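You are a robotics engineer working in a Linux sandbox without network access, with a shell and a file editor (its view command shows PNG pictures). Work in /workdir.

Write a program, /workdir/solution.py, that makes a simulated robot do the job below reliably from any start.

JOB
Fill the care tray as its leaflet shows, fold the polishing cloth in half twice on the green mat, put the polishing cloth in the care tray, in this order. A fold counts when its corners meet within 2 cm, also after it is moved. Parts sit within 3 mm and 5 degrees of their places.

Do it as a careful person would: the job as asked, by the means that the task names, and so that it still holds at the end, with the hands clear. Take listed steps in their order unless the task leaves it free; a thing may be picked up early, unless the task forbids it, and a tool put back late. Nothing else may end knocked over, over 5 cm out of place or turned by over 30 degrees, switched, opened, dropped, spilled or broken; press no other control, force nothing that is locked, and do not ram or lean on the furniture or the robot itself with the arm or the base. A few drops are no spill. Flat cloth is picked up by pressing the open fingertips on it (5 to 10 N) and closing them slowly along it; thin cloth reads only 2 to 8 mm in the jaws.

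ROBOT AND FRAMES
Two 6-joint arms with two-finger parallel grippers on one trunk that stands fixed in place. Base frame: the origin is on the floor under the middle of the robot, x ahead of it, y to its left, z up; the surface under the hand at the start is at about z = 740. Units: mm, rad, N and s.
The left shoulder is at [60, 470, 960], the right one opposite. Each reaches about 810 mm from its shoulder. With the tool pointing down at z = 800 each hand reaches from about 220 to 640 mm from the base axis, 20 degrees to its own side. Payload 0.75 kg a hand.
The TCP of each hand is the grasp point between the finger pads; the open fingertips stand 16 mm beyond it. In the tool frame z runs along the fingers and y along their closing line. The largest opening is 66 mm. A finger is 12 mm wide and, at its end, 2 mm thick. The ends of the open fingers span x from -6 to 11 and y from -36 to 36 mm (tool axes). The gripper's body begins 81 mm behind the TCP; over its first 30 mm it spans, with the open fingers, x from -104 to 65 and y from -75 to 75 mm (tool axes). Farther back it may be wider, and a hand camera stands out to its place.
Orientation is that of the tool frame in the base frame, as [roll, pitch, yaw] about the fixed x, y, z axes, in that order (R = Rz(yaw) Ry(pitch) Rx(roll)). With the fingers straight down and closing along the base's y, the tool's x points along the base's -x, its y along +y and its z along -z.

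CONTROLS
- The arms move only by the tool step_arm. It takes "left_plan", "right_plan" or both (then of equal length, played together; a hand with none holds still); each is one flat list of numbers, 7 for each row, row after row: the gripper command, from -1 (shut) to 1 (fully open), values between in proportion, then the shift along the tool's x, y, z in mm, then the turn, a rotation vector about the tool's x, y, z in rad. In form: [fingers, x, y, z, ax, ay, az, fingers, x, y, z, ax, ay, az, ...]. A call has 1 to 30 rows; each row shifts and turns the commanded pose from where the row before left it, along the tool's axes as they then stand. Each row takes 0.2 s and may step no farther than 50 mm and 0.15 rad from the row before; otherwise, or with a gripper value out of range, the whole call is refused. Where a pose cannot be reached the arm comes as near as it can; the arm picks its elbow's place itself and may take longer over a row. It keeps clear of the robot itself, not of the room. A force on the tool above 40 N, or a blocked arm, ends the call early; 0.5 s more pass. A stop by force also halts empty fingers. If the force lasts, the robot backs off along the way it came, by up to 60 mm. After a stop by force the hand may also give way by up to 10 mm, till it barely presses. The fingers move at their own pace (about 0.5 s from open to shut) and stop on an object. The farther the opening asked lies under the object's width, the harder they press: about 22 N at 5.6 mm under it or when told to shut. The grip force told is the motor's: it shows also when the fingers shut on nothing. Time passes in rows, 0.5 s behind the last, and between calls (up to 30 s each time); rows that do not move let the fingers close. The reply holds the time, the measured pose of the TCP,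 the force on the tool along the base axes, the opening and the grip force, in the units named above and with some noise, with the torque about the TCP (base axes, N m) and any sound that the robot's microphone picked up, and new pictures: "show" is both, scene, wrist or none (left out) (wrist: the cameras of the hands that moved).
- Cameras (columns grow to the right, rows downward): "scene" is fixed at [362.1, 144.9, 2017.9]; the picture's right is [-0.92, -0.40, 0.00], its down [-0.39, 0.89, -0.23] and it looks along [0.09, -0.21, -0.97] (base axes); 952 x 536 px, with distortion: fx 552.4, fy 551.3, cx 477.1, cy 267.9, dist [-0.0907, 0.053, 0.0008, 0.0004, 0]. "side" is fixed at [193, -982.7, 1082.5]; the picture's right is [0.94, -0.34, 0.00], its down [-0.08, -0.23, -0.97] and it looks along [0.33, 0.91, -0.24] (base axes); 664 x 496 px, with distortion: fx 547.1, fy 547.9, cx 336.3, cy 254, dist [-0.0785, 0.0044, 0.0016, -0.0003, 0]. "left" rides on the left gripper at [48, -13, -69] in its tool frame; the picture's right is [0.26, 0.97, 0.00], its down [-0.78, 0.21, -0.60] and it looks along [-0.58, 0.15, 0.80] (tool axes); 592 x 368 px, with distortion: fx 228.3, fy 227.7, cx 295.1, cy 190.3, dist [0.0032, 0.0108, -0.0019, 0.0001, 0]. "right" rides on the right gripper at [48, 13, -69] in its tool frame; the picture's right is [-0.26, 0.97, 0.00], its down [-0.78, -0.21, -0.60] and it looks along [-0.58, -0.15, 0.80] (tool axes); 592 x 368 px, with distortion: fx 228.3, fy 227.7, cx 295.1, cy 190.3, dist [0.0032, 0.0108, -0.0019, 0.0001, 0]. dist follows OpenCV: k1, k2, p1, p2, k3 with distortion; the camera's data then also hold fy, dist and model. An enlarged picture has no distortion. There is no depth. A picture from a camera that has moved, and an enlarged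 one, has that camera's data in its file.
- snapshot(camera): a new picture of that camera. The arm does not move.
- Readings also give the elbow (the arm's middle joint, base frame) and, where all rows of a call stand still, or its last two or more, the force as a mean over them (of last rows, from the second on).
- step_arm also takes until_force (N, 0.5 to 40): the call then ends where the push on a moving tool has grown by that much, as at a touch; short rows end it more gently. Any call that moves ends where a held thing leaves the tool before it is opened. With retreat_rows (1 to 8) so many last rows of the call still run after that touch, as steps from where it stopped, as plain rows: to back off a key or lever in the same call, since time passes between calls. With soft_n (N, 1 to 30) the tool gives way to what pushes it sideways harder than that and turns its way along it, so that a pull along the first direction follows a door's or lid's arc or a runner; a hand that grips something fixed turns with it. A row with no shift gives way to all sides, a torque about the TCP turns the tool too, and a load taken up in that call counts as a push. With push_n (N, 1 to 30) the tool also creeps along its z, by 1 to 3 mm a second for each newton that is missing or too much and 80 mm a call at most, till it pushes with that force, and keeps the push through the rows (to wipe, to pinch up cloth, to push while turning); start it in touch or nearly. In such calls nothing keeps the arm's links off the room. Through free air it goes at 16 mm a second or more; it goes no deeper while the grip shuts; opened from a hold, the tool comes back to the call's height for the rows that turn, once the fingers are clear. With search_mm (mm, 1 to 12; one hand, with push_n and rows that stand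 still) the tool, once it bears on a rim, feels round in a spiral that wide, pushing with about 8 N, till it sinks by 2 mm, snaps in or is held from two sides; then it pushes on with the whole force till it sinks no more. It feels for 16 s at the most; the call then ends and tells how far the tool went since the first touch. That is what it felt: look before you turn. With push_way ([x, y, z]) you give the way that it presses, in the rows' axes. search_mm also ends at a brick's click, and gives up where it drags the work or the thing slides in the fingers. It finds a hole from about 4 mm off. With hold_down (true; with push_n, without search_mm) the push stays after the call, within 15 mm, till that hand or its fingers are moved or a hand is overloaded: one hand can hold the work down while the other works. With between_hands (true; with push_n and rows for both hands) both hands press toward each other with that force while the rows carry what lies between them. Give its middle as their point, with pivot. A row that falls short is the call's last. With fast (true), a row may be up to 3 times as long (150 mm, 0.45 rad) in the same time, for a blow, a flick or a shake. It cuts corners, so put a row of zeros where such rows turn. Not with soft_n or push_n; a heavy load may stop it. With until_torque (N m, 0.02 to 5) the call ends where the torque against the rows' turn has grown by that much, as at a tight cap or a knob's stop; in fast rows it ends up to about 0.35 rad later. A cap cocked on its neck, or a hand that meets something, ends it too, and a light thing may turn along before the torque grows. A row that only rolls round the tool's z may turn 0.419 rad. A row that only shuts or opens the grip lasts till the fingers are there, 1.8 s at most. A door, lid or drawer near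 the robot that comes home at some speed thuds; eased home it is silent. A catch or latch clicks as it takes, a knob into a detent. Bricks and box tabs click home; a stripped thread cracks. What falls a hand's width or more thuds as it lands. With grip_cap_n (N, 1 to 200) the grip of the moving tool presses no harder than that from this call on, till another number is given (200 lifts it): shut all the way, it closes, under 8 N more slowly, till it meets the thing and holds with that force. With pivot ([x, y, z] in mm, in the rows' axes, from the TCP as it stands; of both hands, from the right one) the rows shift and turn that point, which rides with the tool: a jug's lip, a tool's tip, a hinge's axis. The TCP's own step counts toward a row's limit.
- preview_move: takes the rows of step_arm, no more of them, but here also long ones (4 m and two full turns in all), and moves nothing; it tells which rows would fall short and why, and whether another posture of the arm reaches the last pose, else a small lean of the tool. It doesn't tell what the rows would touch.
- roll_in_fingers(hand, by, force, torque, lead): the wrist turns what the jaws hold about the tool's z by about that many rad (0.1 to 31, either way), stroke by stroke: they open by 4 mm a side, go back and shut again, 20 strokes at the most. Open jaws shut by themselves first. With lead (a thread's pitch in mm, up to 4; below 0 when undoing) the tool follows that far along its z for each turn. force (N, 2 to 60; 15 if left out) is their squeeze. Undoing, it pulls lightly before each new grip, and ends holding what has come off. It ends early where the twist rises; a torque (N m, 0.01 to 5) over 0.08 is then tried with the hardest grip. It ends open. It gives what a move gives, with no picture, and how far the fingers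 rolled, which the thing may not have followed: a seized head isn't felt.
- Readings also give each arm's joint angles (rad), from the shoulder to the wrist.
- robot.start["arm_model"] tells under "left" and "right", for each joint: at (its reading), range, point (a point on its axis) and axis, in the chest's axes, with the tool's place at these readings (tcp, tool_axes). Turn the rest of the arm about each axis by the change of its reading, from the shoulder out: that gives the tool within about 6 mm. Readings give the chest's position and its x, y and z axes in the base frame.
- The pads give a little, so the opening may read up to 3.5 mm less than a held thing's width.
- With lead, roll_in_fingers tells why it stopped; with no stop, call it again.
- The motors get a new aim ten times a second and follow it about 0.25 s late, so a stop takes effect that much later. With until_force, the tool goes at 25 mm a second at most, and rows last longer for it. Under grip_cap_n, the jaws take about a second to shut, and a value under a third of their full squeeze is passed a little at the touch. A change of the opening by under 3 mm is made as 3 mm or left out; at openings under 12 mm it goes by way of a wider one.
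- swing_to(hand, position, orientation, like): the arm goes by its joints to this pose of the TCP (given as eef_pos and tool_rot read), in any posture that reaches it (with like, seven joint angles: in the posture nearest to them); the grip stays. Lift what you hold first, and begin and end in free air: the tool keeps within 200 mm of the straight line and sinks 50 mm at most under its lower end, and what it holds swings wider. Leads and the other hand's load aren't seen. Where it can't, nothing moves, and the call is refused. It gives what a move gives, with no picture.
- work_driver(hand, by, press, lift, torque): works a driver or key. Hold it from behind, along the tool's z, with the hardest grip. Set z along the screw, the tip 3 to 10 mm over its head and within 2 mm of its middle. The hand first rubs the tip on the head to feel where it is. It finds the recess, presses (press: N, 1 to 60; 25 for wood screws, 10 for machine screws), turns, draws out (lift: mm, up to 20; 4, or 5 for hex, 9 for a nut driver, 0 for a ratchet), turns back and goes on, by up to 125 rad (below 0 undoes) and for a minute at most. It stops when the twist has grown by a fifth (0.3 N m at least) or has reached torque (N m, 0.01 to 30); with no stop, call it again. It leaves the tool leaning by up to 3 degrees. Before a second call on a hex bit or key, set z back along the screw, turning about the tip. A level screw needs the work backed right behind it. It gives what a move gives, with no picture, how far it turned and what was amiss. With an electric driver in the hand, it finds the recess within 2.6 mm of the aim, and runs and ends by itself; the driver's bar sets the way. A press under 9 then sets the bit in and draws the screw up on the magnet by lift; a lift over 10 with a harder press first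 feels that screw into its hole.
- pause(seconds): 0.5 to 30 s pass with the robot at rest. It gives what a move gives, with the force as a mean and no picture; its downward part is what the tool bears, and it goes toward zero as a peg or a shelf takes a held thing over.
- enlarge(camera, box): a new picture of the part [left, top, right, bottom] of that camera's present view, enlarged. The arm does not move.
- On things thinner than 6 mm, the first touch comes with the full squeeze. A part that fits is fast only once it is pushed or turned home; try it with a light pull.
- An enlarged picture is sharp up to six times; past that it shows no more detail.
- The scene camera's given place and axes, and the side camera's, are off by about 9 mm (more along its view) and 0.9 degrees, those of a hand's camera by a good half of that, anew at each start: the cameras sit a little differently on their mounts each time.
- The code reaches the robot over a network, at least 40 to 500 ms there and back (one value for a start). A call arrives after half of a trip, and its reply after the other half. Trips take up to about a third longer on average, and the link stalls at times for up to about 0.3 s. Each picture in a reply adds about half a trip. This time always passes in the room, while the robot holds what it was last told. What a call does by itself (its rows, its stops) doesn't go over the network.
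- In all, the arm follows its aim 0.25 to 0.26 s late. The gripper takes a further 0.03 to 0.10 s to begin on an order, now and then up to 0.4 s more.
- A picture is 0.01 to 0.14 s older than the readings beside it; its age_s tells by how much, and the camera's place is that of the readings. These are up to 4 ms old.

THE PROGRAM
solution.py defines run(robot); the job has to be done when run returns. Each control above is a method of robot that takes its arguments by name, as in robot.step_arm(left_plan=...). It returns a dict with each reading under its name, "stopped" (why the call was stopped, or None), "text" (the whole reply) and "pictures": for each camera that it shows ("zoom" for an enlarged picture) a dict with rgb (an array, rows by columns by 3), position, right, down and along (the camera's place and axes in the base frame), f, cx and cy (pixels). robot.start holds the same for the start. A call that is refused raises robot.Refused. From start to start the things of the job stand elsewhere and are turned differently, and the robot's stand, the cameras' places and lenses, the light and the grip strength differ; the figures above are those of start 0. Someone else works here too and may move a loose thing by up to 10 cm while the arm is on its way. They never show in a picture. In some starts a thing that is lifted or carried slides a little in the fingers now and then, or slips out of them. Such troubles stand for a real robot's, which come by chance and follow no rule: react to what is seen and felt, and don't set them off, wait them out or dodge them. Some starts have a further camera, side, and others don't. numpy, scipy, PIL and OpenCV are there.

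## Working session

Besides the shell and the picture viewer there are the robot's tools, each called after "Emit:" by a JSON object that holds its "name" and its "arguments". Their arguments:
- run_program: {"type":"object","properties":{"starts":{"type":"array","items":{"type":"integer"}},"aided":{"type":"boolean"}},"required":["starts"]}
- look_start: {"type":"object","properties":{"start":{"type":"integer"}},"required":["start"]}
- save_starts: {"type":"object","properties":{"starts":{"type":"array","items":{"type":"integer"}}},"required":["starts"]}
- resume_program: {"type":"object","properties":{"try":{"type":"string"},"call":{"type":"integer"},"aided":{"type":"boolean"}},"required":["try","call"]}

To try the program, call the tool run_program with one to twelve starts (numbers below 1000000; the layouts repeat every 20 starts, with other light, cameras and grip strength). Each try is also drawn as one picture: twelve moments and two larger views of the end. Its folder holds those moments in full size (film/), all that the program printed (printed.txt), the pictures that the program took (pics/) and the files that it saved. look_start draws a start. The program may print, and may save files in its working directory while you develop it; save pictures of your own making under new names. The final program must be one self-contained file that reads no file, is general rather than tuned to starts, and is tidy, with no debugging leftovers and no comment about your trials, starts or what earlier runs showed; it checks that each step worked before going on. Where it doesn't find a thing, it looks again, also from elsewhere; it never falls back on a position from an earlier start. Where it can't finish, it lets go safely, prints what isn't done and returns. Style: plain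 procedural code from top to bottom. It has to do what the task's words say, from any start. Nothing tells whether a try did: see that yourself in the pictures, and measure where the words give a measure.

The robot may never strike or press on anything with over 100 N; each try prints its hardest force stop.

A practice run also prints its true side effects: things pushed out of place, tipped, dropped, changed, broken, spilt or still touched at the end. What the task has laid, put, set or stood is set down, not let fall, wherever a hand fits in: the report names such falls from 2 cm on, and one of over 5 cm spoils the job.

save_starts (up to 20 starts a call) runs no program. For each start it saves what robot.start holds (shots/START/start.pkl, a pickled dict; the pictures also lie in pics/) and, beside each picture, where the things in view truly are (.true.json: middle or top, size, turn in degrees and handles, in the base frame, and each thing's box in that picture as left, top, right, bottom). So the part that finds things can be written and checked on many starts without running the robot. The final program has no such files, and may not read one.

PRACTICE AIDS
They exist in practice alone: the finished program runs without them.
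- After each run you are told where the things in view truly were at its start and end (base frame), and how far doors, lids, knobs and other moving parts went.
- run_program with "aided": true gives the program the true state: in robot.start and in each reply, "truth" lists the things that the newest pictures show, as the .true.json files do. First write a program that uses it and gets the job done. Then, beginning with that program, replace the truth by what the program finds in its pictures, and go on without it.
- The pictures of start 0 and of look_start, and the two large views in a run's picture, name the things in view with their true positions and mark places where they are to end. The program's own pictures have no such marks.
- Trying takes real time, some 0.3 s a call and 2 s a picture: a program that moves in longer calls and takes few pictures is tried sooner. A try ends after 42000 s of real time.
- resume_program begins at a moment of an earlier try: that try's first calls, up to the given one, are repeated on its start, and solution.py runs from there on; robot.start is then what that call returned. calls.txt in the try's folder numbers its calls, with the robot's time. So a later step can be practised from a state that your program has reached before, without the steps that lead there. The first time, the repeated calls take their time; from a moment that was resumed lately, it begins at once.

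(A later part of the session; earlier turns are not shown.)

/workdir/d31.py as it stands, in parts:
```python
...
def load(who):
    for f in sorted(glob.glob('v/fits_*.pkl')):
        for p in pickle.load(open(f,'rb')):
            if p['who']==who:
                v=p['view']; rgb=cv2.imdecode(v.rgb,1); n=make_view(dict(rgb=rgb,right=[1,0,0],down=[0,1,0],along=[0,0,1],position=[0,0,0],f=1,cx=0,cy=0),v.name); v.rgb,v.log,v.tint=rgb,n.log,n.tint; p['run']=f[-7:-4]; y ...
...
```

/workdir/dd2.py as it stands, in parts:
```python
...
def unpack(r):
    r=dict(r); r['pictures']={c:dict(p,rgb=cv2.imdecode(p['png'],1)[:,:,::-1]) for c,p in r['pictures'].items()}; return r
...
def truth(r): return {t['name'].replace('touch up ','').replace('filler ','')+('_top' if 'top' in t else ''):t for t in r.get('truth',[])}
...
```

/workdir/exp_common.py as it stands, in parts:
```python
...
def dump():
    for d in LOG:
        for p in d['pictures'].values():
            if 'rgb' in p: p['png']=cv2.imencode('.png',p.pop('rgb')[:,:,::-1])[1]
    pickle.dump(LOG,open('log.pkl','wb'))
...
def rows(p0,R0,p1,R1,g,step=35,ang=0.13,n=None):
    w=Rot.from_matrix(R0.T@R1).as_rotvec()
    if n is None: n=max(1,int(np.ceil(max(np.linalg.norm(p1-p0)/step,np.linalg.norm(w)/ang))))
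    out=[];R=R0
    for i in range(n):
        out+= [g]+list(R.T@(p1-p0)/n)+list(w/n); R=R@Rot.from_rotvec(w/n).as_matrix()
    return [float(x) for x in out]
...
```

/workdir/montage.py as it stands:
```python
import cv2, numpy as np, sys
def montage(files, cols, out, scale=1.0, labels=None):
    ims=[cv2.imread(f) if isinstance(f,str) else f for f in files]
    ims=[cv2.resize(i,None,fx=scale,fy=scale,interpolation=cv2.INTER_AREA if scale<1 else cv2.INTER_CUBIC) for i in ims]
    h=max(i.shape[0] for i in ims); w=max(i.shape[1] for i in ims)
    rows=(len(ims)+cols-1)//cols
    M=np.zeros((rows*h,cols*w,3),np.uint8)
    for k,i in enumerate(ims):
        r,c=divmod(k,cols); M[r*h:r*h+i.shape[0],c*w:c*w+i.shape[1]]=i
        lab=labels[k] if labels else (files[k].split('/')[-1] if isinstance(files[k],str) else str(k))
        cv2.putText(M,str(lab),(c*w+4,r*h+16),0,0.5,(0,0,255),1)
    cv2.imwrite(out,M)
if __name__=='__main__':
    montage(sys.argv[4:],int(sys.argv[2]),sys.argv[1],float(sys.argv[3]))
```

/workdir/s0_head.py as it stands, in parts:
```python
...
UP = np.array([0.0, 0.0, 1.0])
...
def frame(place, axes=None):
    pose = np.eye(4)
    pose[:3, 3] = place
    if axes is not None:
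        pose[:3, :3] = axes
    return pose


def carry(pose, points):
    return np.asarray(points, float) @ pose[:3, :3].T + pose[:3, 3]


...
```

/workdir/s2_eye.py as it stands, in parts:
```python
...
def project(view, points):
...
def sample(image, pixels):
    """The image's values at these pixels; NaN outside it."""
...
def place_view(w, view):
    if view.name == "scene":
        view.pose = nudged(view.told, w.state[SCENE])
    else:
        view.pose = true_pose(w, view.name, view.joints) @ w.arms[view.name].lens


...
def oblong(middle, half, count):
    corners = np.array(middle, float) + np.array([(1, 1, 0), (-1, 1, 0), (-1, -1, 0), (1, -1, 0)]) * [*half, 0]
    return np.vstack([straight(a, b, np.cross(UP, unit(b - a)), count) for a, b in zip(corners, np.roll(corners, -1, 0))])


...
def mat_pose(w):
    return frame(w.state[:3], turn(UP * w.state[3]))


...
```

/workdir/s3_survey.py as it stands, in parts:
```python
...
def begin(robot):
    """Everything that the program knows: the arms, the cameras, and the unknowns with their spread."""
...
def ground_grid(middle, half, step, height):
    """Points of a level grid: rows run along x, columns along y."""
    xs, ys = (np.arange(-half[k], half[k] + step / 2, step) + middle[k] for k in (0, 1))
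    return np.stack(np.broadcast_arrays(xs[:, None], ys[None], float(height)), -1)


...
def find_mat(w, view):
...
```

View /workdir/v/a.png

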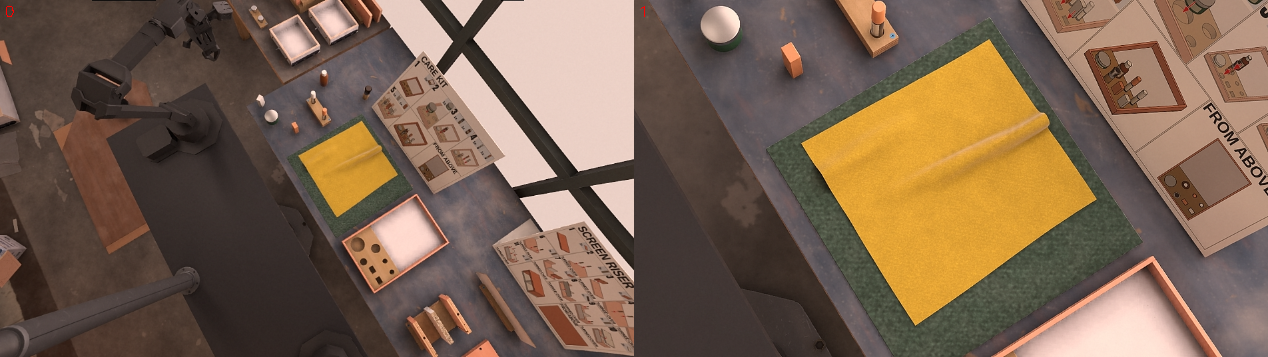

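Emit:
{"name": "save_starts", "arguments": {"starts": [300,301,302,303,304,305,306,307,308,309,310,311,312,313,314,315,316,317,318,319]}}

```text
shots/300: start.pkl, pics/000_scene.true.json, pics/000_right.true.json, pics/000_left.true.json, pics/000_side.true.json
shots/301: start.pkl, pics/000_scene.true.json, pics/000_right.true.json, pics/000_left.true.json, pics/000_side.true.json
shots/302: start.pkl, pics/000_scene.true.json, pics/000_right.true.json, pics/000_left.true.json, pics/000_side.true.json
shots/303: start.pkl, pics/000_scene.true.json, pics/000_right.true.json, pics/000_left.true.json, pics/000_side.true.json
shots/304: start.pkl, pics/000_scene.true.json, pics/000_right.true.json, pics/000_left.true.json, pics/000_side.true.json
shots/305: start.pkl, pics/000_scene.true.json, pics/000_right.true.json, pics/000_left.true.json, pics/000_side.true.json
shots/306: start.pkl, pics/000_scene.true.json, pics/000_right.true.json, pics/000_left.true.json, pics/000_side.true.json
shots/307: start.pkl, pics/000_scene.true.json, pics/000_right.true.json, pics/000_left.true.json, pics/000_side.true.json
shots/308: start.pkl, pics/000_scene.true.json, pics/000_right.true.json, pics/000_left.true.json, pics/000_side.true.json
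shots/309: start.pkl, pics/000_scene.true.json, pics/000_right.true.json, pics/000_left.true.json, pics/000_side.true.json
shots/310: start.pkl, pics/000_scene.true.json, pics/000_right.true.json, pics/000_left.true.json, pics/000_side.true.json
shots/311: start.pkl, pics/000_scene.true.json, pics/000_right.true.json, pics/000_left.true.json, pics/000_side.true.json
shots/312: start.pkl, pics/000_scene.true.json, pics/000_right.true.json, pics/000_left.true.json, pics/000_side.true.json
shots/313: start.pkl, pics/000_scene.true.json, pics/000_right.true.json, pics/000_left.true.json, pics/000_side.true.json
shots/314: start.pkl, pics/000_scene.true.json, pics/000_right.true.json, pics/000_left.true.json, pics/000_side.true.json
shots/315: start.pkl, pics/000_scene.true.json, pics/000_right.true.json, pics/000_left.true.json, pics/000_side.true.json
shots/316: start.pkl, pics/000_scene.true.json, pics/000_right.true.json, pics/000_left.true.json, pics/000_side.true.json
shots/317: start.pkl, pics/000_scene.true.json, pics/000_right.true.json, pics/000_left.true.json, pics/000_side.true.json
shots/318: start.pkl, pics/000_scene.true.json, pics/000_right.true.json, pics/000_left.true.json, pics/000_side.true.json
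shots/319: start.pkl, pics/000_scene.true.json, pics/000_right.true.json, pics/000_left.true.json, pics/000_side.true.json
```

Emit:
{"name": "save_starts", "arguments": {"starts": [320,321,322,323,324,325,326,327,328,329,330,331,332,333,334,335,336,337,338,339]}}

```text
shots/320: start.pkl, pics/000_scene.true.json, pics/000_right.true.json, pics/000_left.true.json, pics/000_side.true.json
shots/321: start.pkl, pics/000_scene.true.json, pics/000_right.true.json, pics/000_left.true.json, pics/000_side.true.json
shots/322: start.pkl, pics/000_scene.true.json, pics/000_right.true.json, pics/000_left.true.json, pics/000_side.true.json
shots/323: start.pkl, pics/000_scene.true.json, pics/000_right.true.json, pics/000_left.true.json, pics/000_side.true.json
shots/324: start.pkl, pics/000_scene.true.json, pics/000_right.true.json, pics/000_left.true.json, pics/000_side.true.json
shots/325: start.pkl, pics/000_scene.true.json, pics/000_right.true.json, pics/000_left.true.json, pics/000_side.true.json
shots/326: start.pkl, pics/000_scene.true.json, pics/000_right.true.json, pics/000_left.true.json, pics/000_side.true.json
shots/327: start.pkl, pics/000_scene.true.json, pics/000_right.true.json, pics/000_left.true.json, pics/000_side.true.json
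shots/328: start.pkl, pics/000_scene.true.json, pics/000_right.true.json, pics/000_left.true.json, pics/000_side.true.json
shots/329: start.pkl, pics/000_scene.true.json, pics/000_right.true.json, pics/000_left.true.json, pics/000_side.true.json
shots/330: start.pkl, pics/000_scene.true.json, pics/000_right.true.json, pics/000_left.true.json, pics/000_side.true.json
shots/331: start.pkl, pics/000_scene.true.json, pics/000_right.true.json, pics/000_left.true.json, pics/000_side.true.json
shots/332: start.pkl, pics/000_scene.true.json, pics/000_right.true.json, pics/000_left.true.json, pics/000_side.true.json
shots/333: start.pkl, pics/000_scene.true.json, pics/000_right.true.json, pics/000_left.true.json, pics/000_side.true.json
shots/334: start.pkl, pics/000_scene.true.json, pics/000_right.true.json, pics/000_left.true.json, pics/000_side.true.json
shots/335: start.pkl, pics/000_scene.true.json, pics/000_right.true.json, pics/000_left.true.json, pics/000_side.true.json
shots/336: start.pkl, pics/000_scene.true.json, pics/000_right.true.json, pics/000_left.true.json, pics/000_side.true.json
shots/337: start.pkl, pics/000_scene.true.json, pics/000_right.true.json, pics/000_left.true.json, pics/000_side.true.json
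shots/338: start.pkl, pics/000_scene.true.json, pics/000_right.true.json, pics/000_left.true.json, pics/000_side.true.json
shots/339: start.pkl, pics/000_scene.true.json, pics/000_right.true.json, pics/000_left.true.json, pics/000_side.true.json
```

Emit:
{"name": "save_starts", "arguments": {"starts": [340,341,342,343,344,345,346,347,348,349,350,351,352,353,354,355,356,357,358,359]}}

```text
shots/340: start.pkl, pics/000_scene.true.json, pics/000_right.true.json, pics/000_left.true.json, pics/000_side.true.json
shots/341: start.pkl, pics/000_scene.true.json, pics/000_right.true.json, pics/000_left.true.json, pics/000_side.true.json
shots/342: start.pkl, pics/000_scene.true.json, pics/000_right.true.json, pics/000_left.true.json, pics/000_side.true.json
shots/343: start.pkl, pics/000_scene.true.json, pics/000_right.true.json, pics/000_left.true.json, pics/000_side.true.json
shots/344: start.pkl, pics/000_scene.true.json, pics/000_right.true.json, pics/000_left.true.json, pics/000_side.true.json
shots/345: start.pkl, pics/000_scene.true.json, pics/000_right.true.json, pics/000_left.true.json, pics/000_side.true.json
shots/346: start.pkl, pics/000_scene.true.json, pics/000_right.true.json, pics/000_left.true.json, pics/000_side.true.json
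shots/347: start.pkl, pics/000_scene.true.json, pics/000_right.true.json, pics/000_left.true.json, pics/000_side.true.json
shots/348: start.pkl, pics/000_scene.true.json, pics/000_right.true.json, pics/000_left.true.json, pics/000_side.true.json
shots/349: start.pkl, pics/000_scene.true.json, pics/000_right.true.json, pics/000_left.true.json, pics/000_side.true.json
shots/350: start.pkl, pics/000_scene.true.json, pics/000_right.true.json, pics/000_left.true.json, pics/000_side.true.json
shots/351: start.pkl, pics/000_scene.true.json, pics/000_right.true.json, pics/000_left.true.json, pics/000_side.true.json
shots/352: start.pkl, pics/000_scene.true.json, pics/000_right.true.json, pics/000_left.true.json, pics/000_side.true.json
shots/353: start.pkl, pics/000_scene.true.json, pics/000_right.true.json, pics/000_left.true.json, pics/000_side.true.json
shots/354: start.pkl, pics/000_scene.true.json, pics/000_right.true.json, pics/000_left.true.json, pics/000_side.true.json
shots/355: start.pkl, pics/000_scene.true.json, pics/000_right.true.json, pics/000_left.true.json, pics/000_side.true.json
shots/356: start.pkl, pics/000_scene.true.json, pics/000_right.true.json, pics/000_left.true.json, pics/000_side.true.json
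shots/357: start.pkl, pics/000_scene.true.json, pics/000_right.true.json, pics/000_left.true.json, pics/000_side.true.json
shots/358: start.pkl, pics/000_scene.true.json, pics/000_right.true.json, pics/000_left.true.json, pics/000_side.true.json
shots/359: start.pkl, pics/000_scene.true.json, pics/000_right.true.json, pics/000_left.true.json, pics/000_side.true.json
```

```bash
cd /workdir && cat > d37.py <<'EOF'
# colour statistics of the start pictures of all saved and run starts -> v/starts.pkl
from dd2 import *
import json,os
S={}
for d in glob.glob('shots/*'):
    n=int(d.split('/')[1]); st=pickle.load(open(d+'/start.pkl','rb')); T=json.load(open(d+'/pics/000_scene.true.json')); S[n]=(st,T if isinstance(T,list) else T.get('things',T))
for d in sorted(glob.glob('runs/0[78]*')):
    n=int(d.split('start')[1])
    if n in S or not os.path.exists(d+'/log.pkl'): continue
    try: st=unpack(pickle.load(open(d+'/log.pkl','rb'))[0][2])
    except Exception: continue
    if 'arm_model' in st and 'truth' in st and 'scene' in st['pictures']: S[n]=(st,st['truth'])
for n,(st,T) in S.items(): st['pictures'].pop('side',None)
pickle.dump(S,open('v/starts.pkl','wb')); print(len(S),sorted(S))
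EOF
python3 d37.py
```

```text
131 [0, 1, 2, 3, 4, 5, 6, 7, 8, 9, 10, 11, 12, 13, 14, 15, 16, 17, 18, 19, 100, 101, 102, 103, 105, 106, 107, 108, 109, 110, 111, 113, 115, 120, 121, 122, 123, 125, 126, 127, 129, 130, 133, 136, 138, 140, 145, 160, 161, 163, 164, 167, 168, 170, 171, 172, 173, 175, 179, 180, 181, 182, 183, 184, 185, 186, 187, 188, 189, 190, 191, 300, 301, 302, 303, 304, 305, 306, 307, 308, 309, 310, 311, 312, 313, 314, 315, 316, 317, 318, 319, 320, 321, 322, 323, 324, 325, 326, 327, 328, 329, 330, 331, 332, 333, 334, 335, 336, 337, 338, 339, 340, 341, 342, 343, 344, 345, 346, 347, 348, 349, 350, 351, 352, 353, 354, 355, 356, 357, 358, 359]
```

```bash
cd /workdir && cat > d38.py <<'EOF'
from dd2 import *
S=pickle.load(open('v/starts.pkl','rb')); rows=[]
for n,(st,T) in sorted(S.items()):
    t=truth({'truth':T}); w=begin(SimpleNamespace(start=st)); v=w.lenses['scene']; place_view(w,v)
    ok=find_mat(w,v)
    m=t.get('green mat_top'); c=t.get('polishing cloth')
    if m is None or c is None: print(n,'no truth',ok); continue
    err=np.linalg.norm(w.state[:2]-m['top'][:2])
    if not ok or err>60: print(n,'mat',ok,round(err)); continue
    C=carry(mat_pose(w),np.array(c['own_corners'])-m['top']+[0,0,2]); u=np.linspace(.05,.95,30)[:,None,None]; q=np.linspace(.05,.95,30)[None,:,None]
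    P=(C[0]*(1-u)+C[1]*u)*(1-q)+(C[3]*(1-u)+C[2]*u)*q
    tint=sample(v.tint,project(v,P)).reshape(-1,3); tint=tint[tint[:,2]<np.nanmin(tint[:,2])+.6]; cast=w.casts['scene']
    tray=mat_pose(w)@frame((0,-305,0))
    f=lambda pts:np.nanmedian(sample(v.tint,project(v,carry(tray,pts))).reshape(-1,3),axis=0)-cast
    ins=f(np.array([(-95,y,22) for y in range(-90,30,5)]+[(x,66,22) for x in range(-88,-55,3)])); rim=f(oblong(UP*30,(162,103),30)[:,0]); bay=f(ground_grid((56,0),(60,60),10,4))
    rows.append(np.r_[n,cast,np.median(tint,0)-cast,ins,rim,bay,len(tint)])
R=np.array(rows); np.save('v/col.npy',R)
for k,name in enumerate(['cast','cloth','insert','rim','bay']):
    print(name); print(np.nanpercentile(R[:,1+3*k:4+3*k],[0,2,10,50,90,98,100],axis=0).T)
print(len(R))
EOF
python3 d38.py
```

```text
4 mat False 470
5 mat False 420
8 mat False 478
9 mat False 470
10 mat False 471
17 mat False 470
106 mat False 470
108 mat False 478
110 mat False 471
113 mat False 520
125 mat False 420
127 mat False 421
145 mat False 420
164 mat False 470
167 mat False 421
172 mat False 470
179 mat False 470
186 mat False 470
188 mat False 478
301 mat False 474
302 mat False 470
306 mat False 470
318 mat False 470
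319 mat False 470
326 mat False 470
328 mat False 478
343 mat False 471
345 mat False 420
346 mat False 470
347 mat False 421
350 mat False 471
354 mat False 471
cast
[[ 2.58  2.61  2.66  2.75  2.87  2.9   2.91]
 [-0.28 -0.27 -0.24 -0.2  -0.16 -0.11 -0.05]
 [-0.18 -0.14 -0.12 -0.08 -0.05 -0.04 -0.01]]
cloth
[[ 0.36  0.37  0.37  0.38  0.39  0.4   0.4 ]
 [ 0.29  0.33  0.34  0.36  0.37  0.37  0.37]
 [-0.82 -0.82 -0.82 -0.81 -0.78 -0.74 -0.63]]
insert
[[-0.35 -0.31 -0.25  0.35  0.37  0.38  0.4 ]
 [ 0.18  0.2   0.21  0.36  0.37  0.38  0.38]
 [-0.17 -0.17 -0.16 -0.14  0.11  0.13  0.13]]
rim
[[ 0.26  0.29  0.31  0.35  0.38  0.39  0.4 ]
 [ 0.26  0.28  0.36  0.45  0.48  0.49  0.5 ]
 [-0.05 -0.05 -0.04 -0.03 -0.01  0.    0.05]]
bay
[[-0.29 -0.09  0.46  0.57  0.6   0.61  0.62]
 [ 0.12  0.15  0.19  0.21  0.22  0.24  0.26]
 [ 0.03  0.05  0.08  0.11  0.13  0.13  0.14]]
99
```

```bash
cd /workdir && wc -l s[0-8]_*.py && cat s0_head.py s1_arm.py
```

```text
  147 s0_head.py
  219 s1_arm.py
  291 s2_eye.py
  145 s3_survey.py
  202 s4_parts_eye.py
  473 s5_parts.py
  359 s6_cloth.py
   42 s7_run.py
 1878 total
"""Fill the care tray, fold the polishing cloth twice and lay it in the tray.

Lengths are in mm. A pose is a 4 x 4 matrix in the base frame. A hand's pose is that of its
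tip frame: the tool's axes, with the origin midway between the two fingertips.
"""
import re
from types import SimpleNamespace

import cv2
import numpy as np
from scipy import ndimage
from scipy.spatial import cKDTree
from scipy.spatial.transform import Rotation

HANDS = ("left", "right")
SIDE = {"left": 1, "right": -1}
UP = np.array([0.0, 0.0, 1.0])
ANY_TURN = np.radians(np.arange(0, 360, 15))

# The robot.
TIP = np.array([3.8, 0.0, 16.0])            # the tip frame's origin, from the TCP
OPEN = 66.0
TRUNK_FRONT = 190.0                         # a wrist has to stay ahead of this
HAND_BODY = [((-30, 30), (-75, 75), (-97, -108)), ((38, 66), (-32, 32), (-76, -100)), ((-110, -30), (-40, 40), (-112, -123))]
MOVING_JOINTS = [0, 1, 3, 4, 5, 6]
FRICTION = np.radians([0.14, 0.05, 0.42, 0.18, 0.22, 0.18])     # how far a joint trails its aim,
LOAD_FRICTION = np.radians([0.0, 0.48, 0.0, 0.0, 0.0, 0.0])     # how much more for a lever of 300 mm,
DROOP = np.radians([0.0, 0.62, 0.53, 0.4, 0.4, 0.0])            # and its sag for that lever

# The bench. Heights count from the bench top, places in the tray from the tray's middle.
BENCH_Z = 740.0
MAT_HALF, MAT_TOP, CLOTH_TOP = (175.0, 180.0), 2.0, 3.6
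TRAY_HALF, TRAY_TOP, TRAY_FLOOR, TRAY_WALL = (165.0, 106.0), 30.0, 4.0, 6.0
INSERT_TOP, INSERT_END, HOLE_DEPTH = 22.0, -48.0, 16.0
BAY_MIDDLE = (56.0, 0.0)
CLEARANCE = 0.7
CLOTH_SIZE = 288.0
PINCH_INSET = 22.0                          # how far inside its side edges the flat cloth is pinched
PINCH_OPENINGS = (38.5, 41.0, 46.0)
LAYER = 0.7                                 # the thickness of a layer of cloth under a fingertip
SCOOP_DEPTH, SCOOP_OPENING = 38.0, 52.0     # how far inside its edge the cloth is pinned for a scoop, and the opening for that
NEAREST_CREASE = 322.0                      # the first crease lies at least that far ahead of the robot
FIRST_FOLD = [(10, 155, 0, 0), (0, 125, 10, 0), (-60, 75, 26, 0), (-110, 30, 32, 0), (-145, 12, 32, 0), (-145, 12, 32, 4), (-150, 130, 0, -10)]

# The parts, in the leaflet's order. Round ones are stacks of (colour, from height, to height,
# lower radius, upper radius); the sticks are boxes. "hole" is the place shown on the leaflet,
# "width" what goes into that hole, and "grips" the heights at which the fingertips may hold.
PARTS = {
    "polish tin": dict(hole=(-121, 66), width=50, height=36, grips=(31,), stack=[
        ("green", 0, 26, 25, 25), ("grey", 26, 35, 25.5, 25.5), ("white", 35, 35.1, 25.5, 25.5)]),
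    "wax brush": dict(hole=(-136, 4), width=24, height=82, grips=(34, 50), stack=[
        ("wood", 0, 30, 10.8, 12), ("wood", 30, 44, 12, 11), ("grey", 44, 56, 11, 11),
        ("black", 56, 76, 10, 13.3), ("black", 76, 82, 13.3, 10.5)]),
    "oil bottle": dict(hole=(-73, 20), width=32, height=88.4, grips=(42, 54), stack=[
        ("amber", 0, 3, 14.5, 16), ("amber", 3, 60, 16, 16), ("amber", 60, 72, 16, 9.5),
        ("white", 72, 87.4, 9.7, 9.7), ("white", 87.4, 88.4, 9.7, 8.7)]),
    "beech pen": dict(hole=(-69, -35), width=16, height=96, grips=(48, 74), stack=[
        ("labelled", 0, 62, 8, 8), ("beech", 62, 94.5, 8.5, 8.5), ("beech", 94.5, 96, 8.5, 7.6)]),
    "white pen": dict(hole=(-69, -80), width=16, height=96, grips=(48, 74), stack=[
        ("labelled", 0, 62, 8, 8), ("white", 62, 94.5, 8.5, 8.5), ("white", 94.5, 96, 8.5, 7.6)]),
    "beech stick": dict(hole=(-124, -36), box=(8, 12), width=24, height=60, grips=(40, 51), colour="beech"),
    "white stick": dict(hole=(-124, -80), box=(8, 12), width=24, height=60, grips=(40, 51), colour="white"),
}
STAND = dict(box=(20, 60), height=22, colour="wood")

# Colours as (brightness, red over green, blue over green) in logs, against the mat, and their spread.
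COLOURS = {
    "white": ((0.38, 0.24, 0.07), (0.2, 0.05, 0.06)), "beech": ((0.16, 0.56, -0.19), (0.26, 0.085, 0.08)),
    "amber": ((-0.25, 0.64, -0.25), (0.2, 0.11, 0.18)), "wood": ((0.1, 0.4, -0.17), (0.26, 0.045, 0.06)),
    "black": ((-0.36, 0.32, 0.05), (0.25, 0.05, 0.06)), "green": ((-0.28, -0.11, -0.05), (0.18, 0.1, 0.07)),
}

# Where the unknowns lie in the vector that the pictures refine.
MAT, TRAY, SCENE = slice(0, 4), slice(4, 7), slice(7, 13)
ARM = {"left": slice(13, 37), "right": slice(37, 61)}
UNKNOWNS = 61
SLACK_SPREAD = np.r_[[0.5] * 3, np.radians([0.12] * 3)]


class Stuck(Exception):
    """The job cannot go on."""


class Setback(Exception):
    """A step did not work: lift the hands, look again and repeat it."""


# ---------------------------------------------------------------- geometry

def turn(vector):
    return cv2.Rodrigues(np.asarray(vector, float))[0]


def turn_of(matrix):
    return Rotation.from_matrix(matrix).as_rotvec()


def frame(place, axes=None):
    pose = np.eye(4)
    pose[:3, 3] = place
    if axes is not None:
        pose[:3, :3] = axes
    return pose


def carry(pose, points):
    return np.asarray(points, float) @ pose[:3, :3].T + pose[:3, 3]


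def shifted(pose, shift):
    return frame(pose[:3, 3] + shift, pose[:3, :3])


def nudged(pose, twist):
    return frame(pose[:3, 3] + twist[:3], turn(twist[3:]) @ pose[:3, :3])


def difference(pose, start):
    return np.r_[pose[:3, 3] - start[:3, 3], turn_of(pose[:3, :3] @ start[:3, :3].T)]


def heading(angle):
    return np.array([np.cos(angle), np.sin(angle), 0.0])


def bearing(vector):
    return np.arctan2(vector[1], vector[0])


def wrap(angle, period=2 * np.pi):
    return (angle + period / 2) % period - period / 2


def unit(vectors):
    return vectors / (np.linalg.norm(vectors, axis=-1, keepdims=True) + 1e-12)


def squared_up(matrix):
    u, _, v = np.linalg.svd(matrix)
    return u @ v


def hand_axes(yaw, lean=0.0, side_lean=0.0):
    """Fingers down, the camera looking toward yaw; a lean swings the fingertips that way."""
    return turn(UP * yaw) @ turn([side_lean, 0, 0]) @ turn([0, -lean, 0]) @ np.diag([-1.0, 1.0, -1.0])


# ---------------------------------------------------------------- the arms

def make_arm(start, hand):
    model = start["arm_model"][hand]
    chest = frame(start["chest position"], squared_up(np.array(start["chest axes"]).T))
    tool = chest @ frame(model["tcp"], squared_up(np.array(model["tool_axes"]).T))
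    points = carry(chest, model["point"])[MOVING_JOINTS]
    return SimpleNamespace(
        at=np.array(model["at"])[MOVING_JOINTS], limits=np.array(model["range"])[MOVING_JOINTS],
        points=points, axes=unit(np.array(model["axis"])[MOVING_JOINTS] @ chest[:3, :3].T),
        tip=tool @ frame(TIP), shoulder=points[1], lead=np.zeros(6), gap=OPEN, lens=None, last_look=None,
        holds=None, held=None, load=0.0, trail=[], barred=[])


def chain(arm, joints):
    """The tip's pose at these joint angles, with each joint's point and axis."""
    pose, points, axes = np.eye(4), [], []
    for point, axis, angle in zip(arm.points, arm.axes, joints - arm.at):
        points.append(carry(pose, point))
        axes.append(pose[:3, :3] @ axis)
        rotation = turn(axis * angle)
        pose = pose @ frame(point - rotation @ point, rotation)
    return pose @ arm.tip, np.array(points), np.array(axes)


def joint_twists(pose, points, axes):
    return np.vstack([np.cross(axes, pose[:3, 3] - points).T, axes.T])


def levers(pose, points, axes):
    """The lever of the weight about each joint, in units of 300 mm."""
    weights = np.array([points[4]] * 3 + [pose[:3, 3]] * 3)
    return (np.cross(weights - points, -UP) * axes).sum(1) / 300


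def solve_joints(arm, goal, joints, true_pose=None):
    scale = np.array([1, 1, 1, 200, 200, 200.0])
    for _ in range(25):
        pose, points, axes = chain(arm, joints)
        error = difference(goal, true_pose(joints) if true_pose else pose) * scale
        if np.abs(error).max() < 0.01:
            break
        twists = joint_twists(pose, points, axes) * scale[:, None]
        step = np.linalg.solve(twists.T @ twists + 25 * np.eye(6), twists.T @ error)
        joints = joints + step * min(1, 0.4 / np.abs(step).max())
    return joints


def read_pose(w, hand):
    axes = Rotation.from_euler("xyz", w.reading[hand + "_tool_rot"]).as_matrix()
    return frame(w.reading[hand + "_eef_pos"], axes) @ frame(TIP)


def read_joints(w, hand):
    return solve_joints(w.arms[hand], read_pose(w, hand), np.array(w.reading[hand + "_joint angles"])[MOVING_JOINTS])


def true_pose(w, hand, joints=None):
    """Where the tip really is at these readings, by the errors that the pictures have shown."""
    arm, errors = w.arms[hand], w.state[ARM[hand]]
    joints = read_joints(w, hand) if joints is None else joints
    bend = np.r_[0, errors[6:8], 0, errors[8], 0] * levers(*chain(arm, joints))
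    pose = shifted(chain(arm, joints + errors[:6] + bend)[0], errors[9:12])
    return nudged(pose @ nudged(np.eye(4), errors[12:18]), errors[18:24])


def error_twists(w, hand, joints):
    """How the tip's true pose changes with each of that arm's errors."""
    pose, points, axes = chain(w.arms[hand], joints)
    twists = joint_twists(pose, points, axes)
    bends = (twists * levers(pose, points, axes))[:, [1, 2, 4]]
    return np.hstack([twists, bends, np.eye(6)[:, :3], np.kron(np.eye(2), pose[:3, :3]), np.eye(6)])


def reach_to_spare(w, hand, pose, twisted=False):
    """How far the arm is from being stretched out at this pose; -1 if its wrist could not take it.

    The forearm may roll by more than a right angle only if `twisted` allows it."""
    arm = w.arms[hand]
    if any(np.linalg.norm(difference(pose, barred) * [1, 1, 0, 250, 250, 250]) < 60 for barred in arm.barred):
        return -1
    upper, fore, tool = np.linalg.norm(np.diff(np.vstack([arm.points[[1, 2, 4]], arm.tip[:3, 3]]), axis=0), axis=1)
    to_wrist = pose[:3, 3] - tool * pose[:3, 2] - arm.shoulder
    span, out = np.linalg.norm(to_wrist), heading(bearing(to_wrist))
    if not 190 < span < upper + fore or to_wrist @ out < 150 or to_wrist[0] + arm.shoulder[0] < TRUNK_FRONT:
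        return -1
    slope = np.arcsin(to_wrist[2] / span) - np.arccos((span ** 2 + fore ** 2 - upper ** 2) / (2 * span * fore))
    forearm = out * np.cos(slope) + UP * np.sin(slope)
    hinge, bend = unit(np.cross(forearm, pose[:3, 2])), np.arccos(forearm @ pose[:3, 2])
    least_bend, least_hinge = (0.2, -0.9) if twisted else (0.3, 0)
    fits = least_bend < bend < 1.9 and hinge @ np.cross(UP, out) > least_hinge and hinge @ pose[:3, 1] > -0.88
    return upper + fore - span if fits else -1


def within_reach(w, hand, pose):
    return reach_to_spare(w, hand, pose) > 12


def call(w, control, **arguments):
    reply = getattr(w.robot, control)(**arguments)
    if "left_eef_pos" in reply:
        w.reading = reply
    return reply


def aim_of(arm, joints, lead):
    """The TCP pose to ask for so that the soft joints come to rest at these angles."""
    return chain(arm, joints + lead - DROOP * levers(*chain(arm, joints)))[0] @ frame(-TIP)


def friction(arm, joints):
    return FRICTION + LOAD_FRICTION * np.abs(levers(*chain(arm, joints)))


def joints_for(w, hand, pose, near):
    return solve_joints(w.arms[hand], pose, near, lambda angles: true_pose(w, hand, angles))


def plan_rows(w, hand, poses, gaps, presses):
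    """Rows that lead the tip through these true poses; for each, the joints' aim and their run one way.

    In free air each joint is aimed ahead by its friction. A pressing hand would only skid from that."""
    arm, joints, rows, states = w.arms[hand], read_joints(w, hand), [], []
    lead, run = arm.lead, np.zeros(6)
    aim = aim_of(arm, joints, lead)
    for pose, gap in zip(poses, gaps):
        following = joints_for(w, hand, pose, joints)
        change, band = following - joints, friction(arm, following)
        lead = lead if presses else np.clip(lead + 3 * change, -band, band)
        run = np.where(run * change < 0, change, run + change)
        step = np.linalg.inv(aim) @ aim_of(arm, following, lead)
        shift, rotation = step[:3, 3], turn_of(step[:3, :3])
        share = min(1, 49 / (np.linalg.norm(shift) + 1e-9), 0.148 / (np.linalg.norm(rotation) + 1e-9))
        rows += [float(value) for value in (2 * gap / OPEN - 1, *(shift * share), *(rotation * share))]
        aim, joints = aim @ frame(shift * share, turn(rotation * share)), following
        states.append((joints + lead, run, float(gap)))
    return rows, states


def note_lead(w, hand, aimed, run):
    """A joint that has been running trails its aim by its friction; one that stuck, by what is read."""
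    joints = read_joints(w, hand)
    band = friction(w.arms[hand], joints)
    stuck = np.clip(aimed - joints, -1.5 * band, 1.5 * band)
    w.arms[hand].lead = np.where(np.abs(run) > 0.7 * band + np.radians(0.3), np.sign(run) * band, stuck)


def check_grip(w, hand):
    arm = w.arms[hand]
    if w.reading[hand + "_finger_gap"] < 0.4 * arm.load:
        name, arm.holds, arm.load = arm.holds, None, 0.0
        if name:
            w.parts[name] = frame([*(true_pose(w, hand) @ arm.held)[:2, 3], bench_z(w)])
        raise Setback(f"the {name or 'cloth'} slipped out of the {hand} hand")


def play(w, tracks, gaps=None, **options):
    """Move through the poses of each hand's track, one a row. Returns whether a touch ended the move.

    A call that presses begins with a few still rows, in which the push builds up."""
    count, done, presses = len(next(iter(tracks.values()))), 0, "push_n" in options
    gaps = {hand: np.broadcast_to((gaps or {}).get(hand, w.arms[hand].gap), count) for hand in tracks}
    while done < count:
        size = count - done if count - done <= 30 else min(30, (count - done + 1) // 2)
        rows = ([done] * 4 * presses + list(range(done, done + size)))[:30]
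        plans = {hand: plan_rows(w, hand, [tracks[hand][k] for k in rows], gaps[hand][rows], presses) for hand in tracks}
        reply = call(w, "step_arm", show="none", **{hand + "_plan": plans[hand][0] for hand in plans}, **options)
        stopped, short = reply["stopped"], re.search(r"out of reach.*?row (\d+)", reply["text"])
        row = re.search(r"row (\d+)", stopped or "") or short
        if short: note('   !! short', len(w.robot.log), reply['text'][short.start():][:140])
        last = int(np.clip(int(row[1]) if row else len(rows), 1, len(rows))) - 1
        for hand, (_, states) in plans.items():
            aimed, run, w.arms[hand].gap = states[last]
            w.arms[hand].trail += tracks[hand][done:rows[last] + 1]
            note_lead(w, hand, aimed, run)
        for hand in tracks:
            check_grip(w, hand)
        if stopped and "left the tool" not in stopped and not presses:
            if "until_force" in options:
                return True
            raise Setback(stopped)
        done = rows[last] + 1
        for hand in tracks if short and done == count else ():
            if np.linalg.norm((true_pose(w, hand) - tracks[hand][-1])[:3, 3]) > 15:
                w.arms[hand].barred.append(tracks[hand][-1])
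                raise Setback(f"a pose was out of the {hand} hand's reach")
    return False


def glide(w, paths, stride=30.0, gaps=None, **options):
    """Go along straight pieces through each hand's list of poses, easing in and out."""
    paths = {hand: [true_pose(w, hand)] + list(poses) for hand, poses in paths.items()}
    steps = {hand: [difference(b, a) for a, b in zip(poses, poses[1:])] for hand, poses in paths.items()}
    lengths = np.max([[max(np.linalg.norm(step[:3]) / stride, np.linalg.norm(step[3:]) / 0.1, 1e-6) for step in own]
                      for own in steps.values()], axis=0)
    marks = np.r_[0, np.cumsum(lengths)]
    pace = np.ones(int(np.ceil(marks[-1])) + (2 if marks[-1] > 1.5 else 0))
    pace[[0, -1]] = 0.4
    along = np.cumsum(pace) / pace.sum() * marks[-1]
    pieces = np.clip(np.searchsorted(marks, along) - 1, 0, len(lengths) - 1)
    tracks = {hand: [nudged(paths[hand][k], steps[hand][k] * (s - marks[k]) / lengths[k]) for k, s in zip(pieces, along)]
              for hand in paths}
    return play(w, tracks, gaps, **options)


def set_gap(w, gaps, **options):
    """Take each hand's fingers through its list of openings, one a row, while the arms stand still."""
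    plans = {hand + "_plan": [float(value) for gap in series for value in (2 * gap / OPEN - 1, 0, 0, 0, 0, 0, 0)]
             for hand, series in gaps.items()}
    if call(w, "step_arm", show="none", **plans, **options)["stopped"]:
        call(w, "step_arm", show="none", **{name: plan[-7:] * 3 for name, plan in plans.items()})
    for hand, series in gaps.items():
        w.arms[hand].gap, w.arms[hand].load = float(series[-1]), 0.0


def park_pose(w, hand):
    return frame(w.arms[hand].shoulder + [200, 110 * SIDE[hand], 30], hand_axes(0.0))
```

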